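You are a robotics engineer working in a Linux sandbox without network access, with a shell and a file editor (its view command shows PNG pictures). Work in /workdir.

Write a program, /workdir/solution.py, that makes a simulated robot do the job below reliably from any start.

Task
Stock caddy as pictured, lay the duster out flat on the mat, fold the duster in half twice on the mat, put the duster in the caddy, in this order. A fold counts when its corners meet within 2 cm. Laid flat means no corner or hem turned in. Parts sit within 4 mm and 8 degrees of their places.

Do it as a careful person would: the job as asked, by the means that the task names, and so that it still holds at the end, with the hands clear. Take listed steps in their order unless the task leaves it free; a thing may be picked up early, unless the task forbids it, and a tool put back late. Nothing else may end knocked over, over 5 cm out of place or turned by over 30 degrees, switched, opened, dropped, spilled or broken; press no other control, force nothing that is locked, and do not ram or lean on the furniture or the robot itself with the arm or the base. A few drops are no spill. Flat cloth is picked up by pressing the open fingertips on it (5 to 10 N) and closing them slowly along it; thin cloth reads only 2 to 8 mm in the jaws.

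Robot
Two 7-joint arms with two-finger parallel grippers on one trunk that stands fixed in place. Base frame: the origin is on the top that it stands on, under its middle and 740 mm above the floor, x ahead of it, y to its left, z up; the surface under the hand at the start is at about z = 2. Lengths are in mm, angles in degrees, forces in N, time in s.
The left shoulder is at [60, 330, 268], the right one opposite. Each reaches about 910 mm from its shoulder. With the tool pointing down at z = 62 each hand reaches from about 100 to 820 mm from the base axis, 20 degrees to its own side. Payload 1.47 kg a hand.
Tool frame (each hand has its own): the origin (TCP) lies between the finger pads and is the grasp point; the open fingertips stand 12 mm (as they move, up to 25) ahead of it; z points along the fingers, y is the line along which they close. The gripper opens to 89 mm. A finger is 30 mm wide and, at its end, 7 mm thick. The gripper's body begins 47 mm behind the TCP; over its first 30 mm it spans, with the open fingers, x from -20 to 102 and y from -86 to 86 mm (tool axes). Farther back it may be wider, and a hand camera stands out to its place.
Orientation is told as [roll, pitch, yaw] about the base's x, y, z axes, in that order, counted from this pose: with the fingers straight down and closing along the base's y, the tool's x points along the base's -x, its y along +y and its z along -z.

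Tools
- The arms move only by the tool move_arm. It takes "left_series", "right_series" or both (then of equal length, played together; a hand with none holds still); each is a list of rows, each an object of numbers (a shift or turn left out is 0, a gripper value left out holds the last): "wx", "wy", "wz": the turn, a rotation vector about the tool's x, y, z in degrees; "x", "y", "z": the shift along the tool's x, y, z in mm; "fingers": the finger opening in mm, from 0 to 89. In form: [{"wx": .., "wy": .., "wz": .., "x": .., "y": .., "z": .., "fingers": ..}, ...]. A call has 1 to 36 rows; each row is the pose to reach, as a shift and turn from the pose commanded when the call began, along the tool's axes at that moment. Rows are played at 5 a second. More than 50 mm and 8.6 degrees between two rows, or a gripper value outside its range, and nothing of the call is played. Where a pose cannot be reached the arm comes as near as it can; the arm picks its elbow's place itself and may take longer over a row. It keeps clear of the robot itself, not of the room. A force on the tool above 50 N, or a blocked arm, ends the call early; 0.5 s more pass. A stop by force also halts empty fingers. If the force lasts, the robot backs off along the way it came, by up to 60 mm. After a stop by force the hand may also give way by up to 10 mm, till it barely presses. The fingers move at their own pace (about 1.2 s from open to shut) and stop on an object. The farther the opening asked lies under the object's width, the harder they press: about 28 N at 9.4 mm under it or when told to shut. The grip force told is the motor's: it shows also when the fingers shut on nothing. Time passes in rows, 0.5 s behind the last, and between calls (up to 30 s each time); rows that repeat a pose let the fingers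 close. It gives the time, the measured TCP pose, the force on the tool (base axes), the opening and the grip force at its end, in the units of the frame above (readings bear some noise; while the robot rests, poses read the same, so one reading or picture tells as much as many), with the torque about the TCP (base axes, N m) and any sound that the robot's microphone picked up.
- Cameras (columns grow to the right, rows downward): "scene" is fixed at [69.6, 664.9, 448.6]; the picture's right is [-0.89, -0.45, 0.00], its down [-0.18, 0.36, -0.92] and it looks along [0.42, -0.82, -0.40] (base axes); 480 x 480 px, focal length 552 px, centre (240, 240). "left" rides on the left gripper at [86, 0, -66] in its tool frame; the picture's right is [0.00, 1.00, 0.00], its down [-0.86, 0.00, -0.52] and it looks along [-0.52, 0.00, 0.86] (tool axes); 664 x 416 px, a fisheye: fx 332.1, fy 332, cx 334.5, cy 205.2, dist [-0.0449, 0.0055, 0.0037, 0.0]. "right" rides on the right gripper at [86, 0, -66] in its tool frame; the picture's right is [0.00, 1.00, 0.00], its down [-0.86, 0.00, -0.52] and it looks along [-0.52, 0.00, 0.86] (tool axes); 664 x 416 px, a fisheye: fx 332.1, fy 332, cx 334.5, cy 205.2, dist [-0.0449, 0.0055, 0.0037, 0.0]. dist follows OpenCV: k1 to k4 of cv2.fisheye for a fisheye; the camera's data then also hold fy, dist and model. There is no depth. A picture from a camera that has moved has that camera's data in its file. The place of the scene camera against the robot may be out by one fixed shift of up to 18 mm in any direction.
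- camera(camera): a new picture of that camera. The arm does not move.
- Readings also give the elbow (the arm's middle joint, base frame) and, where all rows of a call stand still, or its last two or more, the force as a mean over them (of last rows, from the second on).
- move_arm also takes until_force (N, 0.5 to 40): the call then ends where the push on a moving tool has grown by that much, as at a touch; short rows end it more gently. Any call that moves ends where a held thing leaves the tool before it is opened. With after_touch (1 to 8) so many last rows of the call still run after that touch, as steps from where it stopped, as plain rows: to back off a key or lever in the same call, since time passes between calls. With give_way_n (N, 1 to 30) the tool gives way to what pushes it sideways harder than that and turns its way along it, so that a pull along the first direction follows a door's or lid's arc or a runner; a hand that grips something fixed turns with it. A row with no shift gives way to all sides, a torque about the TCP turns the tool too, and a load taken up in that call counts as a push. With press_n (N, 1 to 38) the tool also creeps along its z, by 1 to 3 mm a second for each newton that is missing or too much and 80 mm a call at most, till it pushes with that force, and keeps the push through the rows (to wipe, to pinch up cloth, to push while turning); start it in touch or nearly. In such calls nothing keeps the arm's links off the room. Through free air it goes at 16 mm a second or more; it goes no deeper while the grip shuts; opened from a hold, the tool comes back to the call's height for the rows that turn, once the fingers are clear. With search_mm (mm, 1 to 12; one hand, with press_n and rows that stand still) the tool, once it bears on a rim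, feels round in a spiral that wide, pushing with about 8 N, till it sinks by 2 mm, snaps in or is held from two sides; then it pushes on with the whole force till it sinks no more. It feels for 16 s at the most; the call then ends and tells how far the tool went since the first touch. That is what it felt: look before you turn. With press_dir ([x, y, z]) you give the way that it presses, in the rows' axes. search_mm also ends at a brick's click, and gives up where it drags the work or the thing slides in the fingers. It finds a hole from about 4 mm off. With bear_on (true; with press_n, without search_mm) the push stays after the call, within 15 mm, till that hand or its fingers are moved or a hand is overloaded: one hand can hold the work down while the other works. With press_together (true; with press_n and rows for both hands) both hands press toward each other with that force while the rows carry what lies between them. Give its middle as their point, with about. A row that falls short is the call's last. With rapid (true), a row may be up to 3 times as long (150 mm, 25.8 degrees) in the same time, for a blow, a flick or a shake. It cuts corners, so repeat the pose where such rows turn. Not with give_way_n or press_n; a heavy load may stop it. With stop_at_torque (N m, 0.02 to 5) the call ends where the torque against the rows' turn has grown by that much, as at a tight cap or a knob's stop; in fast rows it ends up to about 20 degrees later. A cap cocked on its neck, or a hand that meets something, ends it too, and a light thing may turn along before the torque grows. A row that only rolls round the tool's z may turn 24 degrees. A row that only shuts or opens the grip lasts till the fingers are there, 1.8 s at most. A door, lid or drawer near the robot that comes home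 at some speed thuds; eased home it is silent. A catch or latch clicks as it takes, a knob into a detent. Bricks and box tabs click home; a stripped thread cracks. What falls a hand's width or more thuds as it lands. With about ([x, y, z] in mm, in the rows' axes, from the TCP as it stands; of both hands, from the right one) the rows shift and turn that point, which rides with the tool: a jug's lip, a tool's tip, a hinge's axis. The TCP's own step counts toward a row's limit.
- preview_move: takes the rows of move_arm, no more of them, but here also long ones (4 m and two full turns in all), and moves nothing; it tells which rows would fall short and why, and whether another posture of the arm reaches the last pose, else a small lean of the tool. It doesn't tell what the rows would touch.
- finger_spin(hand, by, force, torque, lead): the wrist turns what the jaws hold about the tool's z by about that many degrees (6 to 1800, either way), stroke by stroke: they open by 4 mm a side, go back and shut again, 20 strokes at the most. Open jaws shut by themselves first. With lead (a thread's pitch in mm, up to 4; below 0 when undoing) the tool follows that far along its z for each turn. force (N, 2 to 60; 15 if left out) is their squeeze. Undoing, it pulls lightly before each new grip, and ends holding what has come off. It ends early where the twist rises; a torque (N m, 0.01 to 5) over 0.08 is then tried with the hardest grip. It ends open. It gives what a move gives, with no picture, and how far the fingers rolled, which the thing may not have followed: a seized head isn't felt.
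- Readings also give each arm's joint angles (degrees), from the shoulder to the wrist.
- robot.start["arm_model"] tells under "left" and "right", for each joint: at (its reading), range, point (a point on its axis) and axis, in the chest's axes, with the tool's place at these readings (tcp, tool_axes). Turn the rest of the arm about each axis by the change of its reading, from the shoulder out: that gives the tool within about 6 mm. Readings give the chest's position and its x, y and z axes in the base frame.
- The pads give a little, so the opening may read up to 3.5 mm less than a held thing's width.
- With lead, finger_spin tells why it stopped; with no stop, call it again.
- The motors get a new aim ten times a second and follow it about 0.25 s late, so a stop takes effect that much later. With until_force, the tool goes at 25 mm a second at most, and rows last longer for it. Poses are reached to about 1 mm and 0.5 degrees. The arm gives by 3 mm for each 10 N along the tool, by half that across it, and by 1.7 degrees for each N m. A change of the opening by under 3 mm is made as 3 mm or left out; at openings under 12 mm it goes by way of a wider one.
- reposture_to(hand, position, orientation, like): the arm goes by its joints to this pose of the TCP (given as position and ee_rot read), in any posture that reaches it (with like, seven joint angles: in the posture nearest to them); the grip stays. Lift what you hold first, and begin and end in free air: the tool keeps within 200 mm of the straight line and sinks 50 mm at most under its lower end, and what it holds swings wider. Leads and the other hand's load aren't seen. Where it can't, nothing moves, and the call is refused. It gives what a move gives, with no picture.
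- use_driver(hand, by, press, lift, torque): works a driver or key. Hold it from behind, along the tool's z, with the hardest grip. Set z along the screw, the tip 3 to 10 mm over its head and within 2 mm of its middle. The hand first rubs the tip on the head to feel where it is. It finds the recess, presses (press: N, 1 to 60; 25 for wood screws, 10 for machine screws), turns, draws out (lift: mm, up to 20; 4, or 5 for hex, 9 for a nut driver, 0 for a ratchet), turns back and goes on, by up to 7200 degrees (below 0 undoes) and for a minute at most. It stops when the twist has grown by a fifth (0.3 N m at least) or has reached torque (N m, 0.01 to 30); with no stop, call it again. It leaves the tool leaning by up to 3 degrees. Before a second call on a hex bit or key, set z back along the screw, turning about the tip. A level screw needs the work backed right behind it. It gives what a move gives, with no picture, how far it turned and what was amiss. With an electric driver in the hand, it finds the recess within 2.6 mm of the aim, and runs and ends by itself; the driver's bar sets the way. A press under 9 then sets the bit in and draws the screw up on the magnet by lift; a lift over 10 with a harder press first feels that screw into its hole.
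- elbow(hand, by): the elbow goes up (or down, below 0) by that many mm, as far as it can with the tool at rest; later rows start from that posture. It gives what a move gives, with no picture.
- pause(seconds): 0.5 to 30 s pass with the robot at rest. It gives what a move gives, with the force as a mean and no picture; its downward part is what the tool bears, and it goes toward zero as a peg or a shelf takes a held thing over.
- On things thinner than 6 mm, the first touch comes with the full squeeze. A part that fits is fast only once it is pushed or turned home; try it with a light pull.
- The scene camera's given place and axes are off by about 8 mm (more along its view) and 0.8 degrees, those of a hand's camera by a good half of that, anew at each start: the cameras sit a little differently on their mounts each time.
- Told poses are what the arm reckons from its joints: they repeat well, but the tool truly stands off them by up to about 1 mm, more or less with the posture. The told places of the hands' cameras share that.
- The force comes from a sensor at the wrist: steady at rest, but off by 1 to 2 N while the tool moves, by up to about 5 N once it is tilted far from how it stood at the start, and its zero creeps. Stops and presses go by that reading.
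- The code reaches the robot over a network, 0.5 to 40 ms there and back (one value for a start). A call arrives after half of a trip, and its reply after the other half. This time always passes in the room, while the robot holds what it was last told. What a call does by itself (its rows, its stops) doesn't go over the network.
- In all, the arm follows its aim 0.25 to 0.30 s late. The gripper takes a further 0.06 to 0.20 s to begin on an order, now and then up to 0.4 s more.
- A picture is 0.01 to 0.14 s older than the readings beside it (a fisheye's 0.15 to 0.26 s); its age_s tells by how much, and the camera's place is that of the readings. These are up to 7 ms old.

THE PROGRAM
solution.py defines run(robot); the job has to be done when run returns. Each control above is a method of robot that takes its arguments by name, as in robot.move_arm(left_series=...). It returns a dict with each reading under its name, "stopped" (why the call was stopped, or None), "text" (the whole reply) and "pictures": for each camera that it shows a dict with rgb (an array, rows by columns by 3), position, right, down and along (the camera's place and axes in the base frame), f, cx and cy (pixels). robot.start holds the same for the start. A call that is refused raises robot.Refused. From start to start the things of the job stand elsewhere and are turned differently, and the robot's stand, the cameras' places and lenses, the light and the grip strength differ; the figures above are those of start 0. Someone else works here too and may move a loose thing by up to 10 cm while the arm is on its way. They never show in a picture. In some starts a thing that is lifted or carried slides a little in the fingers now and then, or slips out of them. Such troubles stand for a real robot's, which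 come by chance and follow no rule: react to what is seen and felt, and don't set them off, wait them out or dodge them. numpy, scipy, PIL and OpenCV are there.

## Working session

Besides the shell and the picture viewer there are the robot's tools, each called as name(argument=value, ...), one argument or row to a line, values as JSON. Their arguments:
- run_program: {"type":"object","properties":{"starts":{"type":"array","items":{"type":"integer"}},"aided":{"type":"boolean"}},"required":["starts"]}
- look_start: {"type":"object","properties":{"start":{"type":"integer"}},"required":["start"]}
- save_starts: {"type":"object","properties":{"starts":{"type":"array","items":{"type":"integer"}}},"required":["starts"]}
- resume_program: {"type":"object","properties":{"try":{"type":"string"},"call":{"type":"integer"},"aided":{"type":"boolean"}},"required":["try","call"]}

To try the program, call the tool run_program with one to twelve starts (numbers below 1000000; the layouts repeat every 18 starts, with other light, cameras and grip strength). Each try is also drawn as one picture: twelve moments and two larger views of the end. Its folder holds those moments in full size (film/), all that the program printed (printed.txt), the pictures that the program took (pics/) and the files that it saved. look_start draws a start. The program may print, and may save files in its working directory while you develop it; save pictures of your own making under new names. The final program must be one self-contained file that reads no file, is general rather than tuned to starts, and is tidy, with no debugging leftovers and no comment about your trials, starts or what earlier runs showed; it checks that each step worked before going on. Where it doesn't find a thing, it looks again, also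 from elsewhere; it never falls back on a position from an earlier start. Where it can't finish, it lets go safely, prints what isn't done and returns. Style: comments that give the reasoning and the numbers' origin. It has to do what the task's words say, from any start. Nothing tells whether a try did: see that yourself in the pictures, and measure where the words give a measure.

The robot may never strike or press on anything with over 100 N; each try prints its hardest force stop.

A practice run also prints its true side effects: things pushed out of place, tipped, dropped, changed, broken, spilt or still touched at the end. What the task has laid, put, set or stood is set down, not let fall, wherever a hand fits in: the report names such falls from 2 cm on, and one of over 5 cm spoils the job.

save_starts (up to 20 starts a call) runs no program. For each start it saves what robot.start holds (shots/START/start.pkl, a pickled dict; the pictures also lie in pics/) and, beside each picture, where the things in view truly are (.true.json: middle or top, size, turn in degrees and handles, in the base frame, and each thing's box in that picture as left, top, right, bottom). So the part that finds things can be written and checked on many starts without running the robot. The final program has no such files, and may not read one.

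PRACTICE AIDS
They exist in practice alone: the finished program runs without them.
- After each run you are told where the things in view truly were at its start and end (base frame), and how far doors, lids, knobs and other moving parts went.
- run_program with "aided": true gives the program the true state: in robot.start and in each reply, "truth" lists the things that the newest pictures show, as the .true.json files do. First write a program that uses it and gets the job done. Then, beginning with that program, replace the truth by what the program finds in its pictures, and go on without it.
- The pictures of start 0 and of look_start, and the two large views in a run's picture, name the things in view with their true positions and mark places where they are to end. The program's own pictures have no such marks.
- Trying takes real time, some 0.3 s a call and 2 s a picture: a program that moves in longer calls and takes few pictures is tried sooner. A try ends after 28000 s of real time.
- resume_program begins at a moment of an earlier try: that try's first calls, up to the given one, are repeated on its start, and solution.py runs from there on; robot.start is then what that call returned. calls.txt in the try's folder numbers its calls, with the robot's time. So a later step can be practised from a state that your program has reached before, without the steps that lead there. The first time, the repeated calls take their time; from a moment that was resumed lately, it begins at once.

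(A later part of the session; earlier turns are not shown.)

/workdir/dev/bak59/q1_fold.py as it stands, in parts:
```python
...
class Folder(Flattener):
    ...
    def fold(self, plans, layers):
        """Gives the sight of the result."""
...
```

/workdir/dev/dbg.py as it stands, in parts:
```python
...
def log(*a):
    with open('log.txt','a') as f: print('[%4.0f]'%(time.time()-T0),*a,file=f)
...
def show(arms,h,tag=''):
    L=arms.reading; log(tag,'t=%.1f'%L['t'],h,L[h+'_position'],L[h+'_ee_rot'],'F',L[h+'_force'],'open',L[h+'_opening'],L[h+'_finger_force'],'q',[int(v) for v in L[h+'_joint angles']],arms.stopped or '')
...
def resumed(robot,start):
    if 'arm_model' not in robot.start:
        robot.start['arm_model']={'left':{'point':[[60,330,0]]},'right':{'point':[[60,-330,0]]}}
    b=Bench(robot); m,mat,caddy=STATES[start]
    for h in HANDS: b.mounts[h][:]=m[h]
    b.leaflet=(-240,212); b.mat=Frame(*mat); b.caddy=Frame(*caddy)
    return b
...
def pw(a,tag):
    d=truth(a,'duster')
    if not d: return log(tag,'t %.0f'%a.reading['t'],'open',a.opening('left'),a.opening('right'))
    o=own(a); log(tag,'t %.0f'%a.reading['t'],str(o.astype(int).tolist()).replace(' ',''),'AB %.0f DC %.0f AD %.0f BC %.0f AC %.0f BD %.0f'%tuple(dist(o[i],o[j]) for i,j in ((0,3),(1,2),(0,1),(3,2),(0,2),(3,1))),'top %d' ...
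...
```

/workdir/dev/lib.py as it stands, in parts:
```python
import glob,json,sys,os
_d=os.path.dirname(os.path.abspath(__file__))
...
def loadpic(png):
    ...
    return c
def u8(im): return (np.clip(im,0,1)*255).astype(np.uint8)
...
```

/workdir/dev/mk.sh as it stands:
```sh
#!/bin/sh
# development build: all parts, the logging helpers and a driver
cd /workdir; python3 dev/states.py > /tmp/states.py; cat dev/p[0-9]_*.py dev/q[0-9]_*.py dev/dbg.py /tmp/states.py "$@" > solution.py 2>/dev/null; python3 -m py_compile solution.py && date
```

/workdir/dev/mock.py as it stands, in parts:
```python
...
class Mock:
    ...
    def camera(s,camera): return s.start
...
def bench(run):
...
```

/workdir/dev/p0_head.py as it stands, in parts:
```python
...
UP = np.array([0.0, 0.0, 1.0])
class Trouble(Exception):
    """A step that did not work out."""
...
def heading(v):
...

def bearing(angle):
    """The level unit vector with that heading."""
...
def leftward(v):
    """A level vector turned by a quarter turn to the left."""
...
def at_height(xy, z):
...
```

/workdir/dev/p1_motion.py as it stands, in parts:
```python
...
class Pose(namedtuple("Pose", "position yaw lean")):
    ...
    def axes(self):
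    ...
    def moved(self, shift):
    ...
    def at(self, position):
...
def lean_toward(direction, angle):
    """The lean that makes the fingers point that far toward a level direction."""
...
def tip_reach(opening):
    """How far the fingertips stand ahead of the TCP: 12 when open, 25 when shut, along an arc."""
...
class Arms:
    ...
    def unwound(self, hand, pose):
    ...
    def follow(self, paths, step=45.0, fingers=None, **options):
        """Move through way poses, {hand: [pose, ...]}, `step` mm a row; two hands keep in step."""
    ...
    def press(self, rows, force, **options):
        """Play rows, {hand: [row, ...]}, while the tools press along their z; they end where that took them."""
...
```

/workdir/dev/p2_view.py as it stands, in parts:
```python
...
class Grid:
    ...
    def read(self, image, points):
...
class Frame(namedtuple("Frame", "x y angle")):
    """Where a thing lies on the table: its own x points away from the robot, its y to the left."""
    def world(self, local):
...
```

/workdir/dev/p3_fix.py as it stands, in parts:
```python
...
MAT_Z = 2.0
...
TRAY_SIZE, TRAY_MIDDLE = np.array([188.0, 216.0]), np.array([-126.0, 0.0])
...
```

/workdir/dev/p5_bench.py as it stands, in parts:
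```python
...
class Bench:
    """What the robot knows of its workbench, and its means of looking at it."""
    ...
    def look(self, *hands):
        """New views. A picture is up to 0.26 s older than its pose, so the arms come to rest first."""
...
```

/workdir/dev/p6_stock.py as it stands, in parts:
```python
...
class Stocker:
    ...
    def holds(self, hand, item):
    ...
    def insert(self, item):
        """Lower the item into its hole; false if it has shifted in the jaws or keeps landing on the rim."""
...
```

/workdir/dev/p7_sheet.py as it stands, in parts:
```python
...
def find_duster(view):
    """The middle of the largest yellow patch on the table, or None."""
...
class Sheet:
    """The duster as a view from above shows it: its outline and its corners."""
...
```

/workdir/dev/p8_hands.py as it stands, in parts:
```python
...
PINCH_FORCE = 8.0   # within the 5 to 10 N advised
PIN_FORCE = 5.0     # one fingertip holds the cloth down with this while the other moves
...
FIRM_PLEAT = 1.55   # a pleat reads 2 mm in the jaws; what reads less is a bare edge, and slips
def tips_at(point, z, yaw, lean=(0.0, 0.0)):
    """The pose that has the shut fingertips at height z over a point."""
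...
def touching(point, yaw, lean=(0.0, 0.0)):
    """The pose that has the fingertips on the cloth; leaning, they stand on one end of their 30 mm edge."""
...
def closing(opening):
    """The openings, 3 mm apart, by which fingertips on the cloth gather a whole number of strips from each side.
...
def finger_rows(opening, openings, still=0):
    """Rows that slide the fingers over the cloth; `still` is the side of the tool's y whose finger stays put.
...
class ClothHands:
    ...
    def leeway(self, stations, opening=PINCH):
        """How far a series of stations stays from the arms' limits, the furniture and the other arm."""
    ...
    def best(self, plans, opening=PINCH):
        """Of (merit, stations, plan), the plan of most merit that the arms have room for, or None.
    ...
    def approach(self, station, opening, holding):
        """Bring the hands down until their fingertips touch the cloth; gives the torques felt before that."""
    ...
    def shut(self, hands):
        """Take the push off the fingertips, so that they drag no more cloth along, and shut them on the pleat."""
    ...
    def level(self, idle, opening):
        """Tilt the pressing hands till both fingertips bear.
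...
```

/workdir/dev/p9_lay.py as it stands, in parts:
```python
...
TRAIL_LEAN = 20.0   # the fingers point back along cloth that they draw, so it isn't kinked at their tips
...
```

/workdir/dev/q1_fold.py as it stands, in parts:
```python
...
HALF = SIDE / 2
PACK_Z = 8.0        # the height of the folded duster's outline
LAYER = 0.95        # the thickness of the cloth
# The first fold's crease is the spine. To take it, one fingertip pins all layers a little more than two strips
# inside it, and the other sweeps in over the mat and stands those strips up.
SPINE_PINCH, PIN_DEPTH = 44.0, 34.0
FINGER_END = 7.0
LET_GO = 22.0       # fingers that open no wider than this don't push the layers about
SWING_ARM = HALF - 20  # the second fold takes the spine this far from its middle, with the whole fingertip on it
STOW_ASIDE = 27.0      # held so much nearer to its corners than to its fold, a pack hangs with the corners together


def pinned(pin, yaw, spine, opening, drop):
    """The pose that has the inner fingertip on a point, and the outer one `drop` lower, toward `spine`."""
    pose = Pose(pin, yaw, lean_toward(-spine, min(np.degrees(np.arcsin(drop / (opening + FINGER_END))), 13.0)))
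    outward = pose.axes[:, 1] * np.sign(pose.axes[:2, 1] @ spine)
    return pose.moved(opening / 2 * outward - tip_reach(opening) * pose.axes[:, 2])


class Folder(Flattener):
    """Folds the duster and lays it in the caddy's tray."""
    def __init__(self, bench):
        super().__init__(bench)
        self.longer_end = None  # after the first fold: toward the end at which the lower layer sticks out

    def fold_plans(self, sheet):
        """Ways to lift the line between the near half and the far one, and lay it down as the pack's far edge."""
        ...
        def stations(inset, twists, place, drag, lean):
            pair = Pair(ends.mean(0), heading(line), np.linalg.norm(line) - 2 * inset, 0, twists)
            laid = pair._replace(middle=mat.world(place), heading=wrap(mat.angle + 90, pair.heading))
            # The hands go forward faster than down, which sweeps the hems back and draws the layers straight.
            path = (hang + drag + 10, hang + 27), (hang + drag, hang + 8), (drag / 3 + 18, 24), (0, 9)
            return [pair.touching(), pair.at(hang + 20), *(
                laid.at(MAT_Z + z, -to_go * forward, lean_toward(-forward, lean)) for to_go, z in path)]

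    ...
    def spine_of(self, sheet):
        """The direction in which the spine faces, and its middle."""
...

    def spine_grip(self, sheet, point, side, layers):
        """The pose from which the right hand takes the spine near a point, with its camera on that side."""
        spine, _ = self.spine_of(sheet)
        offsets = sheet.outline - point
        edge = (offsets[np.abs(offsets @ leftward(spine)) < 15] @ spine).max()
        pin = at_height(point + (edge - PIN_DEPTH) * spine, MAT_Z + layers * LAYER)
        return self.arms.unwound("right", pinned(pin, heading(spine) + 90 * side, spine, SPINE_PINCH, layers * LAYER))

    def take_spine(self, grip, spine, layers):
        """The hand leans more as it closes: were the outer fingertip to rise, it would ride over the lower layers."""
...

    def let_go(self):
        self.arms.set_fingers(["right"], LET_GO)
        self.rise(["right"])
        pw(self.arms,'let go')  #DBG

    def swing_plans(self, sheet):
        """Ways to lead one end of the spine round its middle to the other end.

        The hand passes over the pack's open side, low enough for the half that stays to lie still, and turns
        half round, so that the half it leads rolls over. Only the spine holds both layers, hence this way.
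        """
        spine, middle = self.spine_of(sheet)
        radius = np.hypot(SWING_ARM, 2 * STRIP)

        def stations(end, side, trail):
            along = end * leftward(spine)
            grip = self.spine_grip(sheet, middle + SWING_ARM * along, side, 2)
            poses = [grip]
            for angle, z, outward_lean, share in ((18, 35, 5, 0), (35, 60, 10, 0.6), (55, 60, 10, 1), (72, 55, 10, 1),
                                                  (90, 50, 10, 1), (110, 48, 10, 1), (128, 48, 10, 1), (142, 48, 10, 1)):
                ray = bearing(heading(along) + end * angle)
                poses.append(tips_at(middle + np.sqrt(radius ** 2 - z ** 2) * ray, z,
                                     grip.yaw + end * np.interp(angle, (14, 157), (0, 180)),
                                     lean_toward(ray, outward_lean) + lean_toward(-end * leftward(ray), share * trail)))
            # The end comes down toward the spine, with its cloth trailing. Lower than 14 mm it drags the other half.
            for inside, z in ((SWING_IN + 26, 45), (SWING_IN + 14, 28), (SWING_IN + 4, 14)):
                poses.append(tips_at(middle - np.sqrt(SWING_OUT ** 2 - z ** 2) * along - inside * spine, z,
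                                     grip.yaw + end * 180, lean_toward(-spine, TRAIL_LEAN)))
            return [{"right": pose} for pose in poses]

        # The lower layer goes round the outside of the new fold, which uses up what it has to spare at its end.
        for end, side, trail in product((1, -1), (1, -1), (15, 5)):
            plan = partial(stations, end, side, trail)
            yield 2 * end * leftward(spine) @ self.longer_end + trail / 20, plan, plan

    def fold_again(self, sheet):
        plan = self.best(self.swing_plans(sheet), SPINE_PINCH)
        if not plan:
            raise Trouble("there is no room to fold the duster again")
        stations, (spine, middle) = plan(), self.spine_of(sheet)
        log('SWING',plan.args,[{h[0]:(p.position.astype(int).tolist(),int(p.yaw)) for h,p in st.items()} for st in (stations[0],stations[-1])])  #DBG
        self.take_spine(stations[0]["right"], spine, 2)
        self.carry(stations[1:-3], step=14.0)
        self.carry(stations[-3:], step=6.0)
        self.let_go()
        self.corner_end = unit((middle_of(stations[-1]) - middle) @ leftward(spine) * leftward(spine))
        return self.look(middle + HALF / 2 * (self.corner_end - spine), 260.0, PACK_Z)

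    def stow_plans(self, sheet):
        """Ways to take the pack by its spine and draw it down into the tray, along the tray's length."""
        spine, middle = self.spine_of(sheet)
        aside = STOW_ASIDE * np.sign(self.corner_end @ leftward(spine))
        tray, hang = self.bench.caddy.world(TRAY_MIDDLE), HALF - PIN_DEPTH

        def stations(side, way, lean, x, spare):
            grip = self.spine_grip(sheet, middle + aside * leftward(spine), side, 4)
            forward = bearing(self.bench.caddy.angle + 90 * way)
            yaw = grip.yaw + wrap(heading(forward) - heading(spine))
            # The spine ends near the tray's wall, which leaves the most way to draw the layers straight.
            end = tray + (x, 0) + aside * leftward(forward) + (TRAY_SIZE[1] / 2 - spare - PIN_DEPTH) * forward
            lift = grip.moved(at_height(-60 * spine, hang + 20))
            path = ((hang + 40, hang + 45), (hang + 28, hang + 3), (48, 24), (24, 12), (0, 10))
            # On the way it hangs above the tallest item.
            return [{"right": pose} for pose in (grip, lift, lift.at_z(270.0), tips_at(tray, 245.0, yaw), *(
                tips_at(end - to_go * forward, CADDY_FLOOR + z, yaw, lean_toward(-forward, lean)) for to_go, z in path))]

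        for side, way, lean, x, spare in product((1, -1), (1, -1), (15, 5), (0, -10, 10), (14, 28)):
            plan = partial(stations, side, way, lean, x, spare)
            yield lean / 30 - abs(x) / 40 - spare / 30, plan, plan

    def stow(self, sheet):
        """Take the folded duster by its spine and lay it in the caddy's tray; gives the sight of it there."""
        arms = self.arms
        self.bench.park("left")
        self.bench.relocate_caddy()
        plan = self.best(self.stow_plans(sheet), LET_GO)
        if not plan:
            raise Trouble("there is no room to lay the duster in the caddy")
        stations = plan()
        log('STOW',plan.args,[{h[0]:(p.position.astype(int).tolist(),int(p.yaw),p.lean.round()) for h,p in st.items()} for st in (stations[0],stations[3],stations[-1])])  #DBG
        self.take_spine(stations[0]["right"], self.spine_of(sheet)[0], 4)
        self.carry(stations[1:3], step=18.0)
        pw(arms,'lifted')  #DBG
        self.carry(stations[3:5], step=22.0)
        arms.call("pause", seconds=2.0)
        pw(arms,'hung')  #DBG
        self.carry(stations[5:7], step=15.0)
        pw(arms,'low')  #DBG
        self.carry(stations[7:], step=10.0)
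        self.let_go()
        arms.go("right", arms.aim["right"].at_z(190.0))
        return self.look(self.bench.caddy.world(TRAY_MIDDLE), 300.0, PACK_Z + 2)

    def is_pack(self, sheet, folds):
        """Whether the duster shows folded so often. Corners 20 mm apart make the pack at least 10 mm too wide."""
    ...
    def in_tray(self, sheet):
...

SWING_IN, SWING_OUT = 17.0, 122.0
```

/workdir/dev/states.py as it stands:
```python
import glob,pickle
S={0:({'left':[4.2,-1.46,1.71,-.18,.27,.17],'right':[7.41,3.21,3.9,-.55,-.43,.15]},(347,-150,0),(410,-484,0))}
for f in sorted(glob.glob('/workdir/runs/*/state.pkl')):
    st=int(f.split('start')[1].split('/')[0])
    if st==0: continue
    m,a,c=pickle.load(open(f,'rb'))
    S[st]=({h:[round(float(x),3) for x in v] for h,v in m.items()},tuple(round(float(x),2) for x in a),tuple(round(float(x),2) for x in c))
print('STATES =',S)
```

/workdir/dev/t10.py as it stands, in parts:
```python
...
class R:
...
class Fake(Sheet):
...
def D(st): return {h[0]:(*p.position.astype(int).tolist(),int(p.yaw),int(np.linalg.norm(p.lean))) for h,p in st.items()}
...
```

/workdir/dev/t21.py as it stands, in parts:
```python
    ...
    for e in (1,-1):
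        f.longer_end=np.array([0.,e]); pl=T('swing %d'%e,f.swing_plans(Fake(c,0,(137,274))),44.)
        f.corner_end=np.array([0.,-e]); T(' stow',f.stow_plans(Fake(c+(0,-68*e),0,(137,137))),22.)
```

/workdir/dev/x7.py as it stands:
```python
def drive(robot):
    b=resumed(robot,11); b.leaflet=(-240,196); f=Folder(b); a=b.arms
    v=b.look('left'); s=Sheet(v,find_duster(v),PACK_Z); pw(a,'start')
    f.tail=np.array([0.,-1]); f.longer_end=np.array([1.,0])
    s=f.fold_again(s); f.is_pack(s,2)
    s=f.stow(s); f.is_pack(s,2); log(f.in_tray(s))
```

View /workdir/v/a.png

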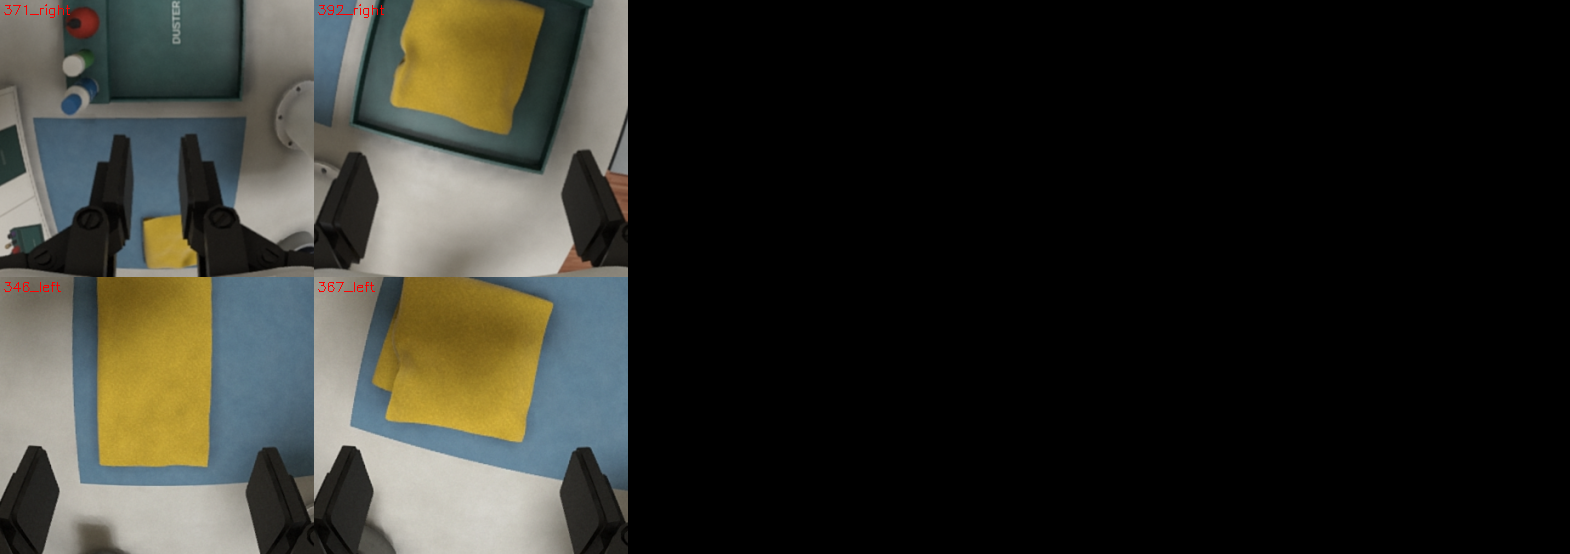

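```bash
cd /workdir; python3 - <<'EOF'
p='dev/q1_fold.py'; s=open(p).read()
a=s.index("# The first fold's crease is the spine."); b=s.index("def pinned(")
s=s[:a]+'''LET_GO = 22.0       # fingers that open no wider than this don't push the layers about
FINGER_END = 7.0
# The first fold's crease is the spine. To take it, the inner fingertip pins all layers, and the outer one sweeps in.
# Near its ends the first fold's pinch leaves one strip standing, and the second fold takes no more than that.
END_PINCH, END_PIN, END_INSET = 38.0, 29.0, 20.0
# The two spines of the finished pack are gathered up together, by a little more than two strips.
PACK_PINCH, PACK_PIN = 44.0, 34.0
PACK_ASIDE = 27.0   # held so much nearer to its corners than to its fold, the pack hangs with the corners together


'''+s[b:]
s=s.replace("LAYER = 0.95        # the thickness of the cloth\n","FOUR_LAYERS = 3.8   # its thickness, as the jaws read it\n")
a=s.index("    def spine_grip("); b=s.index("    def let_go(")
s=s[:a]+s[b:]
a=s.index("        radius = np.hypot(SWING_ARM"); b=s.index("        # The lower layer goes round")
s=s[:a]+'''        radius = np.hypot(HALF - END_INSET, END_PIN - 9)

        def stations(end, side, trail):
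            along = end * leftward(spine)
            # With this lean the inner finger bears the push and the outer one reaches below the spine's top.
            grip = touching(middle + (HALF - END_INSET) * along + (END_PINCH / 2 - END_PIN) * spine,
                            heading(spine) + 90 * side, lean_toward(-spine, 2.0))
            poses = [grip := self.arms.unwound("right", grip)]
            for angle, z, outward_lean, share in SWING:
                ray = bearing(heading(along) + end * angle)
                poses.append(tips_at(middle + np.sqrt(radius ** 2 - z ** 2) * ray, z,
                                     grip.yaw + end * np.interp(angle, (10, 160), (0, 180)),
                                     lean_toward(ray, outward_lean) + lean_toward(-end * leftward(ray), share * trail)))
            for inside, z in LANDING:
                poses.append(tips_at(middle - np.sqrt((radius + 3) ** 2 - z ** 2) * along - inside * spine, z,
                                     grip.yaw + end * 180, lean_toward(-spine, TRAIL_LEAN)))
            return [{"right": pose} for pose in poses]

'''+s[b:]
s=s.replace("\n\ndef pinned(",'''# The second fold's arc: (angle round the spine's middle, height, lean outward, share of the lean backward).
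SWING = ((12, 35, 5, 0), (35, 60, 10, 0.67), (55, 60, 10, 1), (72, 55, 10, 1), (90, 50, 10, 1), (110, 48, 10, 1),
         (130, 48, 10, 1), (145, 48, 10, 1))
# Its end: (distance inside the spine, height). Any lower, the fingertips would drag the half that stays.
LANDING = ((31, 45), (19, 28), (9, 14))


def pinned(''',1)
s=s.replace("self.best(self.swing_plans(sheet), SPINE_PINCH)","self.best(self.swing_plans(sheet), END_PINCH)")
s=s.replace('''        self.take_spine(stations[0]["right"], spine, 2)
''','''        self.take_end(stations[0], spine)
''')
s=s.replace('''    def fold_again(self, sheet):
''','''    def take_end(self, grip, spine):
        self.approach(grip, END_PINCH, ())
        inner = -np.sign(grip["right"].axes[:2, 1] @ spine)
        self.arms.press({"right": finger_rows(END_PINCH, [END_PINCH] * 3 + closing(END_PINCH, 13.0), inner)}, PIN_FORCE)
        self.shut(grip)
        if not self.holds("right", FIRM_PLEAT):
            self.let_go()
            raise Trouble("the fingers missed the spine")

    def fold_again(self, sheet):
''')
s=s.replace("[END_PINCH] * 3 + closing(END_PINCH, 13.0)","[END_PINCH] * 2 + [*np.linspace(END_PINCH, 13, 9), 13]")
s=s.replace('''        self.arms.press({"right": finger_rows(END_PINCH, [END_PINCH] * 2 + [*np.linspace(END_PINCH, 13, 9), 13], inner)}, PIN_FORCE)
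''','''        openings = [END_PINCH, END_PINCH, *np.linspace(END_PINCH, 13, 9), 13]
        self.arms.press({"right": finger_rows(END_PINCH, openings, inner)}, PIN_FORCE)
''')
s=s.replace('''        aside = STOW_ASIDE * np.sign(self.corner_end @ leftward(spine))
        tray, hang = self.bench.caddy.world(TRAY_MIDDLE), HALF - PIN_DEPTH
''','''        aside = PACK_ASIDE * np.sign(self.corner_end @ leftward(spine))
        point = middle + aside * leftward(spine)
        edge = ((sheet.outline - point) @ spine)[np.abs((sheet.outline - point) @ leftward(spine)) < 15].max()
        pin = at_height(point + (edge - PACK_PIN) * spine, MAT_Z + FOUR_LAYERS)
        tray, hang = self.bench.caddy.world(TRAY_MIDDLE), HALF - PACK_PIN
''')
s=s.replace("grip = self.spine_grip(sheet, middle + aside * leftward(spine), side, 4)",'grip = self.arms.unwound("right", pinned(pin, heading(spine) + 90 * side, spine, PACK_PINCH, FOUR_LAYERS))')
s=s.replace("spare - PIN_DEPTH","spare - PACK_PIN")
s=s.replace('''    def stow(self, sheet):
''','''    def take_pack(self, grip, spine):
        """The hand leans more as it closes: were the outer fingertip to rise, it would ride over the lower spine."""
        arms = self.arms
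        self.level(self.approach(grip, PACK_PINCH, ()), PACK_PINCH)
        now = arms.aim["right"]
        outward = now.axes[:, 1] * np.sign(now.axes[:2, 1] @ spine)
        pin = now.position - PACK_PINCH / 2 * outward + tip_reach(PACK_PINCH) * now.axes[:, 2]
        # It skims the mat by 0.4 mm, so that the inner one bears the push.
        drop = np.clip(-outward[2] * (PACK_PINCH + FINGER_END), FOUR_LAYERS - 0.3, FOUR_LAYERS + 0.4) - 0.4
        openings = [PACK_PINCH, *np.arange(PACK_PINCH, 11, -3), 6, 0, 0, 0]
        rows = [arms.rows("right", [pinned(pin - 0.01 * k * UP, now.yaw, spine, opening, drop)], opening)[0]
                for k, opening in enumerate(openings)]
        arms.press({"right": rows}, PINCH_FORCE)
        arms.follow({"right": [arms.aim["right"].moved(UP * z) for z in (2, 4, 6)]}, fingers=0)
        pw(arms,'spine drop %.1f'%(-outward[2] * (PACK_PINCH + FINGER_END)))  #DBG
        if not self.holds("right", FOUR_LAYERS - 0.5):
            self.let_go()
            raise Trouble("the fingers missed one of the pack's spines")

    def stow(self, sheet):
''')
s=s.replace('self.take_spine(stations[0]["right"], self.spine_of(sheet)[0], 4)','self.take_pack(stations[0], self.spine_of(sheet)[0])')
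s=s.replace("\n\nSWING_IN, SWING_OUT = 17.0, 122.0\n","")
s=s.replace('''        self.longer_end = None  # after the first fold: toward the end at which the lower layer sticks out
''','''        self.longer_end = None  # after the first fold: toward the end at which the lower layer sticks out
        self.corner_end = None  # after the second: toward the end at which the corners lie
''')
s=s.replace('''            return [pair.touching(), pair.at(hang + 20), *(
                laid.at(MAT_Z + z, -to_go * forward, lean_toward(-forward, lean)) for to_go, z in path)]''','''            # They end upright, which leaves their pleats standing for the second fold.
            return [pair.touching(), pair.at(hang + 20), *(
                laid.at(MAT_Z + z, -to_go * forward, lean_toward(-forward, lean * (to_go > 0))) for to_go, z in path)]''')
s=s.replace("(drag / 3 + 18, 24), (0, 9)","(drag / 3 + 18, 24), (8, 12), (0, 9)")
s=s.replace("yield lean / 30 - abs(x) / 40 - spare / 30, plan, plan","yield lean / 10 - abs(x) / 40 - spare / 30, plan, plan").replace("(15, 5), (0, -10, 10), (14, 28)","(15, 10, 5), (0, -10, 10), (14, 28)")
open(p,'w').write(s)
EOF
sed -i 's/(137,274))),44.)/(137,274))),38.)/' dev/t21.py; python3 dev/t21.py | cut -c1-200 ; sh dev/mk.sh dev/x7.py
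```

```text
MAT (347, -150)
  fold ((18, {'left': 180.0, 'right': 180.0}, (110, 6), 60, 20.0), {'l': (353, -25, 28, 270, 0), 'r': (353, -263, 28, 270, 0)}, {'l': (457, -25, 36, 270, 0), 'r': (457, -263, 36, 270, 0)}, 'room 16') 
  swing 1 ((1, 1, 15), {'r': (464, -27, 27, -270, 1)}, {'r': (473, -264, 37, -90, 19)}, 'room 21') 0.0s
   stow ((-1, -1, 15, 0, 14), {'r': (463, -239, 26, -89, 4)}, {'r': (261, -541, 38, -179, 14)}, 'room 11') 0.4s
  swing -1 ((-1, -1, 15), {'r': (464, -261, 27, -89, 1)}, {'r': (473, -23, 37, -270, 19)}, 'room 21') 0.0s
   stow ((1, -1, 15, 0, 14), {'r': (463, -49, 26, -270, 4)}, {'r': (315, -541, 38, -360, 14)}, 'room 0') 0.6s
MAT (347, -250)
  fold ((18, {'left': 180.0, 'right': 180.0}, (110, 6), 60, 20.0), {'l': (353, -125, 28, 270, 0), 'r': (353, -363, 28, 270, 0)}, {'l': (457, -125, 36, 270, 0), 'r': (457, -363, 36, 270, 0)}, 'room 10'
  swing 1 ((1, 1, 15), {'r': (464, -127, 27, -270, 1)}, {'r': (473, -364, 37, -90, 19)}, 'room 21') 0.0s
   stow ((1, -1, 15, 0, 14), {'r': (463, -339, 26, -270, 4)}, {'r': (261, -641, 38, -360, 14)}, 'room 11') 0.5s
  swing -1 ((-1, -1, 15), {'r': (464, -361, 27, -89, 1)}, {'r': (473, -123, 37, -270, 19)}, 'room 21') 0.1s
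   stow ((1, 1, 15, 0, 14), {'r': (463, -149, 26, -270, 4)}, {'r': (261, -508, 38, -180, 14)}, 'room 11') 0.7s
MAT (297, -200)
  fold ((18, {'left': 180.0, 'right': 180.0}, (110, 6), 60, 20.0), {'l': (306, -71, 28, 270, 0), 'r': (306, -309, 28, 270, 0)}, {'l': (407, -75, 36, 270, 0), 'r': (407, -313, 36, 270, 0)}, 'room 7') 1
  swing 1 ((1, 1, 15), {'r': (414, -77, 27, -270, 1)}, {'r': (423, -314, 37, -90, 19)}, 'room 21') 0.0s
   stow ((1, -1, 15, 0, 14), {'r': (413, -289, 26, -270, 4)}, {'r': (211, -591, 38, -360, 14)}, 'room 11') 0.6s
  swing -1 ((-1, -1, 15), {'r': (414, -311, 27, -89, 1)}, {'r': (423, -73, 37, -270, 19)}, 'room 21') 0.0s
   stow ((1, -1, 15, 0, 14), {'r': (413, -99, 26, -270, 4)}, {'r': (265, -591, 38, -360, 14)}, 'room 11') 0.5s
MAT (297, -250)
  fold ((30, {'left': 0.0, 'right': 0.0}, (110, 24), 60, 20.0), {'l': (303, -137, 28, 90, 0), 'r': (303, -351, 28, 90, 0)}, {'l': (407, -119, 36, 90, 0), 'r': (407, -333, 36, 90, 0)}, 'room 14') 2.3s
  swing 1 ((1, 1, 15), {'r': (414, -109, 27, -270, 1)}, {'r': (423, -346, 37, -90, 19)}, 'room 21') 0.0s
   stow ((1, -1, 15, 0, 14), {'r': (413, -321, 26, -270, 4)}, {'r': (211, -641, 38, -360, 14)}, 'room 11') 0.5s
  swing -1 ((-1, -1, 15), {'r': (414, -343, 27, -90, 1)}, {'r': (423, -105, 37, -270, 19)}, 'room 21') 0.0s
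   stow ((1, -1, 15, 0, 14), {'r': (413, -131, 26, -270, 4)}, {'r': (265, -641, 38, -360, 14)}, 'room 11') 0.6s
MAT (247, -200)
  fold ((18, {'left': 180.0, 'right': 180.0}, (125, 6), 40, 20.0), {'l': (271, -57, 28, 270, 0), 'r': (271, -295, 28, 270, 0)}, {'l': (372, -75, 36, 270, 0), 'r': (372, -313, 36, 270, 0)}, 'room 3') 2
  swing 1 ((1, 1, 15), {'r': (379, -77, 27, -270, 1)}, {'r': (388, -314, 37, -90, 19)}, 'room 7') 0.1s
   stow ((1, -1, 15, 10, 14), {'r': (378, -289, 26, -270, 4)}, {'r': (171, -591, 38, -360, 14)}, 'room 7') 0.6s
  swing -1 ((-1, -1, 15), {'r': (379, -311, 27, -90, 1)}, {'r': (388, -73, 37, -270, 19)}, 'room 7') 0.1s
   stow ((1, -1, 15, 0, 14), {'r': (378, -99, 26, -270, 4)}, {'r': (215, -591, 38, -360, 14)}, 'room 4') 0.8s
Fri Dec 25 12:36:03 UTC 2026
```

resume_program(
  try="062_start11",
  call=297,
  aided=true,
)

```text
start 11: the program ran to its end; ended at 673 s after 43 calls; force stops 0; side effects: none; picture: runs/075_start11/film.png
truly, at the start (base frame, mm): screen spray middle [361.0, 156.0, 58.0], turned 170.0 degrees; swab tube middle [501.0, 218.0, 45.0], turned -132.0 degrees; air blower middle [475.0, 103.0, 54.0], turned -172.0 degrees; keyboard brush middle [462.0, 329.0, 48.0], turned 70.0 degrees; putty pot middle [610.0, 136.0, 30.0], turned -42.0 degrees; duster middle [212.0, 166.0, 19.0], its own corners [[318.0, 201.0, 17.0], [274.0, 137.0, 19.0], [102.0, 106.0, 1.0], [194.0, 235.0, 1.0]], 24% lying open; mat top [347.0, -150.0, 2.0], turned -90.0 degrees; caddy top [288.0, -475.0, 4.0], turned -90.0 degrees; leaflet middle [637.0, -175.0, 133.0], turned -89.0 degrees; red t-shirt middle [348.0, 587.0, 30.0], its own corners (two of the hem, then the upper outer ends) [[313.0, 598.0, 2.0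], [323.0, 656.0, 2.0], [304.0, 619.0, 23.0], [383.0, 587.0, 2.0]], the middle of its top edge [381.0, 651.0, 2.0], 21% lying open
truly, at the end (base frame, mm): screen spray middle [415.0, -386.0, 62.0], turned 140.0 degrees; swab tube middle [415.0, -428.0, 49.0], turned -161.0 degrees; air blower middle [414.0, -478.0, 58.0], turned 158.0 degrees; keyboard brush middle [415.0, -526.0, 52.0], turned 41.0 degrees; putty pot middle [414.0, -568.0, 34.0], turned -95.0 degrees; duster middle [301.0, -488.0, 11.0], its own corners [[371.0, -432.0, 9.0], [356.0, -413.0, 13.0], [367.0, -425.0, 11.0], [370.0, -431.0, 12.0]], 26% lying open; mat top [347.0, -150.0, 2.0], turned -90.0 degrees; caddy top [288.0, -475.0, 4.0], turned -90.0 degrees; caddy middle [317.0, -475.0, 15.0], turned -90.0 degrees; red t-shirt middle [348.0, 587.0, 30.0], its own corners (two of the hem, then the upper outer ends) [[313.0, 598.0, 2.0], [323.0, 656.0, 2.0], [304.0, 619.0, 23.0], [383.0, 587.0, 2.0]], the middle of its top edge [381.0, 651.0, 2.0], 21% lying open; black plug middle [339.0, -779.0, 6.0], turned -90.0 degrees; leaflet middle [637.0, -175.0, 133.0], turned -89.0 degrees; black video lead middle [264.0, -825.0, 3.0]
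```

```bash
cd /workdir; M=5 sh dev/xs.sh
```

```text
runs/075_start11
clock 12:36:20
start t 577 [[202,-138,7],[211,-137,7],[485,-134,6],[476,-137,4]] AB 274 DC 274 AD 9 BC 10 AC 283 BD 265 top 18 0.5 open 88.9 21.6
SWING (-1, -1, 15) [{'r': ([460, -14, 27], 0)}, {'r': ([222, -5, 37], -180)}]
pinched [2.5] from [13.3] t 600 [[203,-135,8],[211,-136,7],[482,-143,5],[473,-145,4]] AB 270 DC 271 AD 8 BC 9 AC 279 BD 262 top 20 0.5 open 88.9 2.5
let go t 612 [[200,-132,2],[209,-134,2],[199,-137,7],[199,-127,10]] AB 9 DC 12 AD 9 BC 10 AC 7 BD 15 top 20 0.27 open 88.9 21.6
LOOK 0.25 t 622 [[200,-132,2],[209,-134,2],[199,-137,7],[199,-127,10]] AB 9 DC 12 AD 9 BC 10 AC 7 BD 15 top 20 0.27 open 88.9 21.6
    False [135. 133. 133. 134.] [3. 4. 4. 5.] 3.0 SSSS [269. -70.   0.] [137. 138.] [0.2, 0.4, 1.2, 1.3]
  PACK 2 [0. 1.] 0.987 [3. 4. 4. 5.] SPREAD 15 xy 12
relocate [1.37 0.4  0.28]
STOW (1, -1, 15, 0, 14) [{'r': ([242, -12, 26], -180, array([-4.,  0.]))}, {'r': ([288, -475, 270], -359, array([0., 0.]))}, {'r': ([316, -541, 38], -359, array([15.,  0.
  level r0.1
spine drop 3.7 t 647 [[204,-140,2],[214,-142,2],[206,-145,6],[203,-136,9]] AB 8 DC 9 AD 10 BC 10 AC 7 BD 14 top 36 0.22 open 88.9 3.6
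lifted t 650 [[199,-71,134],[217,-71,117],[196,-82,138],[199,-81,138]] AB 11 DC 32 AD 25 BC 3 AC 12 BD 29 top 273 0.08 open 88.9 3.6
hung t 660 [[370,-386,48],[354,-385,28],[371,-377,50],[370,-379,50]] AB 7 DC 29 AD 26 BC 2 AC 9 BD 28 top 180 0.08 open 88.9 3.6
low t 663 [[368,-397,13],[354,-395,5],[362,-381,5],[367,-393,16]] AB 5 DC 16 AD 16 BC 17 AC 19 BD 17 top 56 0.22 open 88.9 3.6
let go t 667 [[371,-432,9],[356,-413,13],[367,-425,11],[370,-431,12]] AB 3 DC 16 AD 25 BC 7 AC 8 BD 23 top 34 0.26 open 88.9 21.6
LOOK 0.26 t 673 [[371,-432,9],[356,-413,13],[367,-425,11],[370,-431,12]] AB 3 DC 16 AD 25 BC 7 AC 8 BD 23 top 34 0.26 open 88.9 88.9
    False [148. 126. 135. 124.] [ 4. 16. 13. 16.] 11.3 S.SS [ 300. -488.    0.] [141. 149.] [0.5, 1.1, 1.4, 1.9]
  PACK 2 [ 4. 12.] 0.929 [ 4. 16. 13. 16.] SPREAD 25 xy 24
True
```

View /workdir/v/a.png

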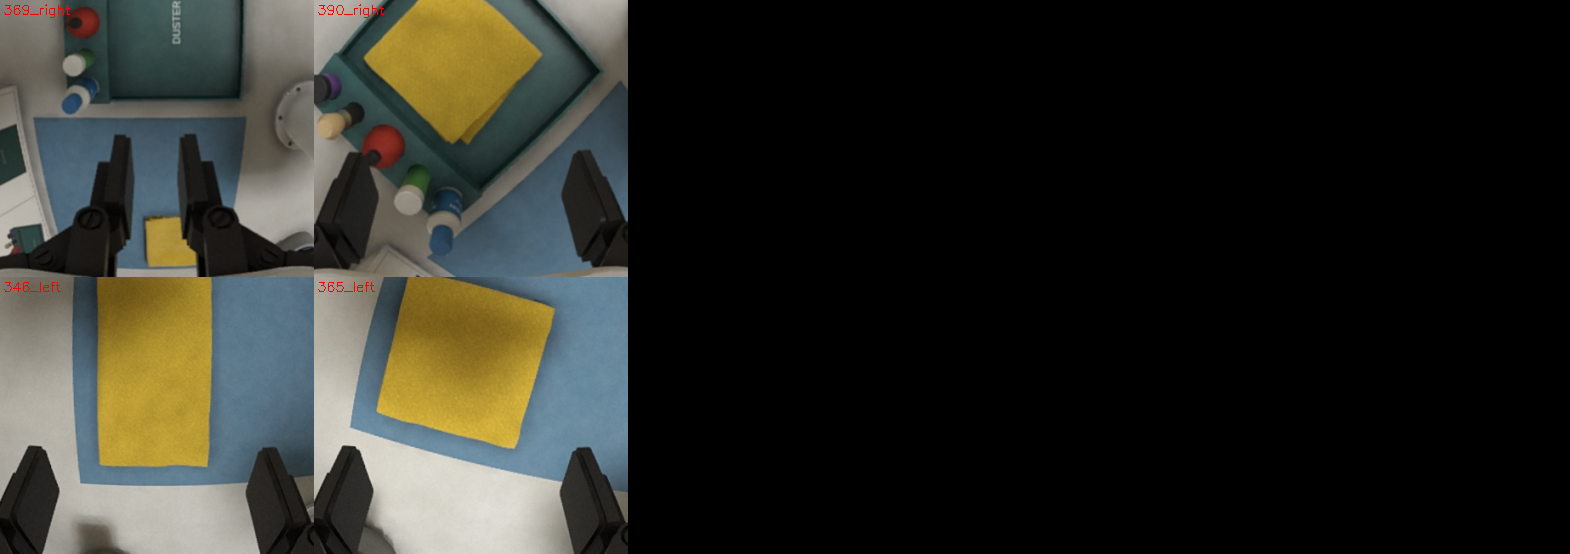

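```bash
cd /workdir; cat > dev/x7.py <<'EOF'
PACK_ASIDE=46.; PACK_PINCH=38.; PACK_PIN=28.
def take_pack(self, grip, spine):
    arms = self.arms
    self.approach(grip, PACK_PINCH, ()); arms.robot.camera(camera='right')
    now = arms.aim["right"]
    outward = now.axes[:, 1] * np.sign(now.axes[:2, 1] @ spine)
    pin = now.position - PACK_PINCH / 2 * outward + tip_reach(PACK_PINCH) * now.axes[:, 2]
    openings = [PACK_PINCH, PACK_PINCH, *np.linspace(PACK_PINCH, 14, 9), 14]
    rows = [arms.rows("right", [pinned(pin - 0.01 * k * UP, now.yaw, spine, opening, 3.0)], opening)[0] for k, opening in enumerate(openings)]
    arms.press({"right": rows}, PIN_FORCE); pw(arms,'gathered'); show(arms,'right'); arms.robot.camera(camera='right')
    self.shut(grip); arms.robot.camera(camera='right')
Folder.take_pack=take_pack
def drive(robot):
    b=resumed(robot,11); b.leaflet=(-240,196); f=Folder(b); a=b.arms
    v=b.look('left'); s=Sheet(v,find_duster(v),PACK_Z); pw(a,'start')
    f.tail=np.array([0.,-1]); f.longer_end=np.array([1.,0]); b.relocate_caddy=lambda:0
    s=f.fold_again(s); f.is_pack(s,2)
    s=f.stow(s); f.is_pack(s,2); log(f.in_tray(s))
EOF
sed -i 's/tray, hang = self.bench.caddy.world(TRAY_MIDDLE), HALF - PACK_PIN/tray, hang = self.bench.caddy.world(TRAY_MIDDLE), HALF - HELD/; s/spare - PACK_PIN/spare - HELD/' dev/q1_fold.py; echo 'HELD=16.' >> dev/x7.py; sh dev/mk.sh dev/x7.py
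```

```text
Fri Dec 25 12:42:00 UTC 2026
```

resume_program(
  try="062_start11",
  call=297,
  aided=true,
)

```text
start 11: the program ran to its end; ended at 630 s after 21 calls; force stops 0; side effects: none; picture: runs/076_start11/film.png
truly, at the start (base frame, mm): screen spray middle [361.0, 156.0, 58.0], turned 170.0 degrees; swab tube middle [501.0, 218.0, 45.0], turned -132.0 degrees; air blower middle [475.0, 103.0, 54.0], turned -172.0 degrees; keyboard brush middle [462.0, 329.0, 48.0], turned 70.0 degrees; putty pot middle [610.0, 136.0, 30.0], turned -42.0 degrees; duster middle [212.0, 166.0, 19.0], its own corners [[318.0, 201.0, 17.0], [274.0, 137.0, 19.0], [102.0, 106.0, 1.0], [194.0, 235.0, 1.0]], 24% lying open; mat top [347.0, -150.0, 2.0], turned -90.0 degrees; caddy top [288.0, -475.0, 4.0], turned -90.0 degrees; leaflet middle [637.0, -175.0, 133.0], turned -89.0 degrees; red t-shirt middle [348.0, 587.0, 30.0], its own corners (two of the hem, then the upper outer ends) [[313.0, 598.0, 2.0], [323.0, 656.0, 2.0], [304.0, 619.0, 23.0], [383.0, 587.0, 2.0]], the middle of its top edge [381.0, 651.0, 2.0], 21% lying open
truly, at the end (base frame, mm): screen spray middle [415.0, -386.0, 62.0], turned 140.0 degrees; swab tube middle [415.0, -428.0, 49.0], turned -161.0 degrees; air blower middle [414.0, -478.0, 58.0], turned 158.0 degrees; keyboard brush middle [415.0, -526.0, 52.0], turned 41.0 degrees; putty pot middle [414.0, -568.0, 34.0], turned -95.0 degrees; duster middle [269.0, -70.0, 7.0], its own corners [[198.0, -131.0, 2.0], [210.0, -136.0, 2.0], [201.0, -137.0, 8.0], [201.0, -127.0, 10.0]], 27% lying open; mat top [347.0, -150.0, 2.0], turned -90.0 degrees; caddy top [288.0, -475.0, 4.0], turned -90.0 degrees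; caddy middle [317.0, -475.0, 15.0], turned -90.0 degrees; black plug middle [339.0, -779.0, 6.0], turned -90.0 degrees
```

```bash
cd /workdir; M=5 sh dev/xs.sh
```

```text
runs/076_start11
clock 12:42:15
start t 577 [[202,-138,7],[211,-137,7],[485,-134,6],[476,-137,4]] AB 274 DC 274 AD 9 BC 10 AC 283 BD 265 top 18 0.5 open 88.9 21.6
SWING (-1, -1, 15) [{'r': ([460, -14, 27], 0)}, {'r': ([222, -5, 37], -180)}]
pinched [2.5] from [13.0] t 604 [[202,-136,7],[211,-137,6],[481,-143,5],[472,-144,4]] AB 270 DC 270 AD 9 BC 9 AC 279 BD 261 top 19 0.49 open 88.9 2.5
let go t 616 [[198,-131,2],[210,-136,2],[201,-137,8],[201,-127,10]] AB 9 DC 11 AD 13 BC 10 AC 9 BD 15 top 20 0.27 open 88.9 21.6
LOOK 0.25 t 626 [[198,-131,2],[210,-136,2],[201,-137,8],[201,-127,10]] AB 9 DC 11 AD 13 BC 10 AC 9 BD 15 top 20 0.27 open 88.9 21.6
    False [134. 133. 133. 134.] [4. 3. 3. 5.] 4.0 SSSS [270. -71.   0.] [137. 137.] [0.1, 0.4, 1.0, 1.1]
  PACK 2 [0. 0.] 0.991 [4. 3. 3. 5.] SPREAD 15 xy 13
CRASH Traceback (most recent call last):
  File "solution.py", line 2386, in run
    try: drive(robot)
         ~~~~~^^^^^^^
  File "solution.py", line 2421, in drive
    s=f.stow(s); f.is_pack(s,2); log(f.in_tray(s))
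  File "solution.py", line 2297, in stow
    raise Trouble("there is no room to lay the duster in the caddy")
<run_path>.Trouble: there is no room to lay the duster in the caddy
```

View /workdir/v/a.png

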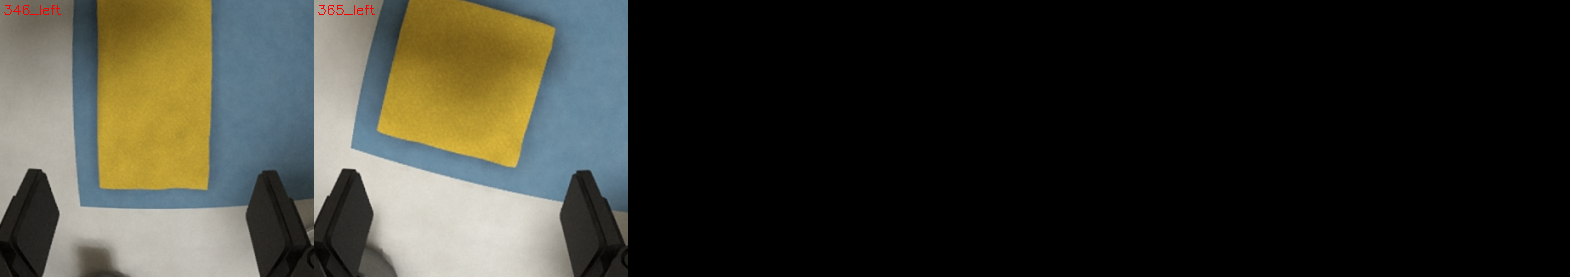

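```bash
cd /workdir; sed -i 's/(15, 10, 5), (0, -10, 10), (14, 28)/(15, 8, 0), (0, -14, 14), (14, 26, 38)/' dev/q1_fold.py; cat > dev/t22.py <<'EOF'
import sys; sys.path.insert(0,'dev')
from t10 import *
import lib
lib.PACK_ASIDE=float(sys.argv[1]); lib.HELD=16.
def T(name,plans,o):
    t=time.time(); pl=f.best(plans,o)
    print(' ',name,pl and (pl.args,D(pl()[0]),D(pl()[-1]),'room %.0f'%f.leeway(pl(),o)),'%.1fs'%(time.time()-t)); return pl
for mat in ((347,-150),(347,-250),(297,-200),(297,-250),(247,-200)):
    b=Bench(R(0)); b.leaflet=(-240,212); b.mat=Frame(*mat,0); b.caddy=Frame(mat[0]+67,mat[1]-325,0); f=Folder(b); print('MAT',mat)
    if mat==(347,-150):
        f.tail=np.array([0,-1.]); f.corner_end=np.array([-1.,0]); T('exp',f.stow_plans(Fake((270,-71),0,(137,137))),22.)
    f.tail=np.array([-1.,0]); c=np.add(mat,(58,6))
    for e in (1,-1):
        f.corner_end=np.array([0.,-e]); T(' stow',f.stow_plans(Fake(c+(0,-68*e),0,(137,137))),22.)
EOF
python3 dev/t22.py 46
```

```text
MAT (347, -150)
  exp ((1, 1, 0, 14, 38), {'r': (224, -12, 26, -180, 4)}, {'r': (256, -421, 39, -180, 0)}, 'room 6') 0.8s
   stow ((-1, -1, 15, 0, 26), {'r': (463, -258, 26, -90, 4)}, {'r': (242, -547, 38, -180, 14)}, 'room 11') 0.5s
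   stow ((1, 1, 0, 14, 38), {'r': (463, -30, 26, -270, 4)}, {'r': (256, -421, 39, -180, 0)}, 'room 6') 0.7s
MAT (347, -250)
   stow ((-1, -1, 15, 0, 26), {'r': (463, -358, 26, -90, 4)}, {'r': (242, -647, 38, -180, 14)}, 'room 11') 0.9s
   stow ((1, -1, 15, 0, 26), {'r': (463, -130, 26, -270, 4)}, {'r': (334, -647, 38, -360, 14)}, 'room 11') 1.4s
MAT (297, -200)
   stow ((-1, -1, 15, 0, 26), {'r': (413, -308, 26, -90, 4)}, {'r': (192, -597, 38, -180, 14)}, 'room 11') 0.7s
   stow ((1, -1, 15, 0, 26), {'r': (413, -80, 26, -270, 4)}, {'r': (284, -597, 38, -360, 14)}, 'room 10') 0.6s
MAT (297, -250)
   stow ((-1, -1, 15, 0, 26), {'r': (413, -358, 26, -90, 4)}, {'r': (192, -647, 38, -180, 14)}, 'room 11') 0.8s
   stow ((1, -1, 15, 0, 26), {'r': (413, -130, 26, -270, 4)}, {'r': (284, -647, 38, -360, 14)}, 'room 11') 1.1s
MAT (247, -200)
   stow ((1, -1, 15, 14, 14), {'r': (363, -308, 26, -270, 4)}, {'r': (156, -609, 38, -360, 14)}, 'room 1') 0.7s
   stow None 0.8s
```

```bash
cd /workdir; sh dev/mk.sh dev/x7.py
```

```text
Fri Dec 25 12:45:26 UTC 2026
```

resume_program(
  try="062_start11",
  call=297,
  aided=true,
)

```text
start 11: the program ran to its end; ended at 674 s after 42 calls; force stops 0; side effects: none; picture: runs/077_start11/film.png
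truly, at the start (base frame, mm): screen spray middle [361.0, 156.0, 58.0], turned 170.0 degrees; swab tube middle [501.0, 218.0, 45.0], turned -132.0 degrees; air blower middle [475.0, 103.0, 54.0], turned -172.0 degrees; keyboard brush middle [462.0, 329.0, 48.0], turned 70.0 degrees; putty pot middle [610.0, 136.0, 30.0], turned -42.0 degrees; duster middle [212.0, 166.0, 19.0], its own corners [[318.0, 201.0, 17.0], [274.0, 137.0, 19.0], [102.0, 106.0, 1.0], [194.0, 235.0, 1.0]], 24% lying open; mat top [347.0, -150.0, 2.0], turned -90.0 degrees; caddy top [288.0, -475.0, 4.0], turned -90.0 degrees; leaflet middle [637.0, -175.0, 133.0], turned -89.0 degrees; red t-shirt middle [348.0, 587.0, 30.0], its own corners (two of the hem, then the upper outer ends) [[313.0, 598.0, 2.0], [323.0, 656.0, 2.0], [304.0, 619.0, 23.0], [383.0, 587.0, 2.0]], the middle of its top edge [381.0, 651.0, 2.0], 21% lying open
truly, at the end (base frame, mm): screen spray middle [415.0, -386.0, 62.0], turned 140.0 degrees; swab tube middle [415.0, -428.0, 49.0], turned -161.0 degrees; air blower middle [414.0, -478.0, 58.0], turned 158.0 degrees; keyboard brush middle [415.0, -526.0, 52.0], turned 41.0 degrees; putty pot middle [414.0, -568.0, 34.0], turned -95.0 degrees; duster middle [281.0, -478.0, 19.0], its own corners [[232.0, -529.0, 5.0], [267.0, -542.0, 5.0], [226.0, -532.0, 6.0], [234.0, -528.0, 7.0]], 17% lying open; mat top [347.0, -150.0, 2.0], turned -90.0 degrees; caddy top [288.0, -475.0, 4.0], turned -90.0 degrees; caddy middle [317.0, -475.0, 15.0], turned -90.0 degrees; black plug middle [339.0, -779.0, 6.0], turned -90.0 degrees; black video lead middle [264.0, -825.0, 3.0]; black plug middle [339.0, -871.0, 6.0], turned -90.0 degrees
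```

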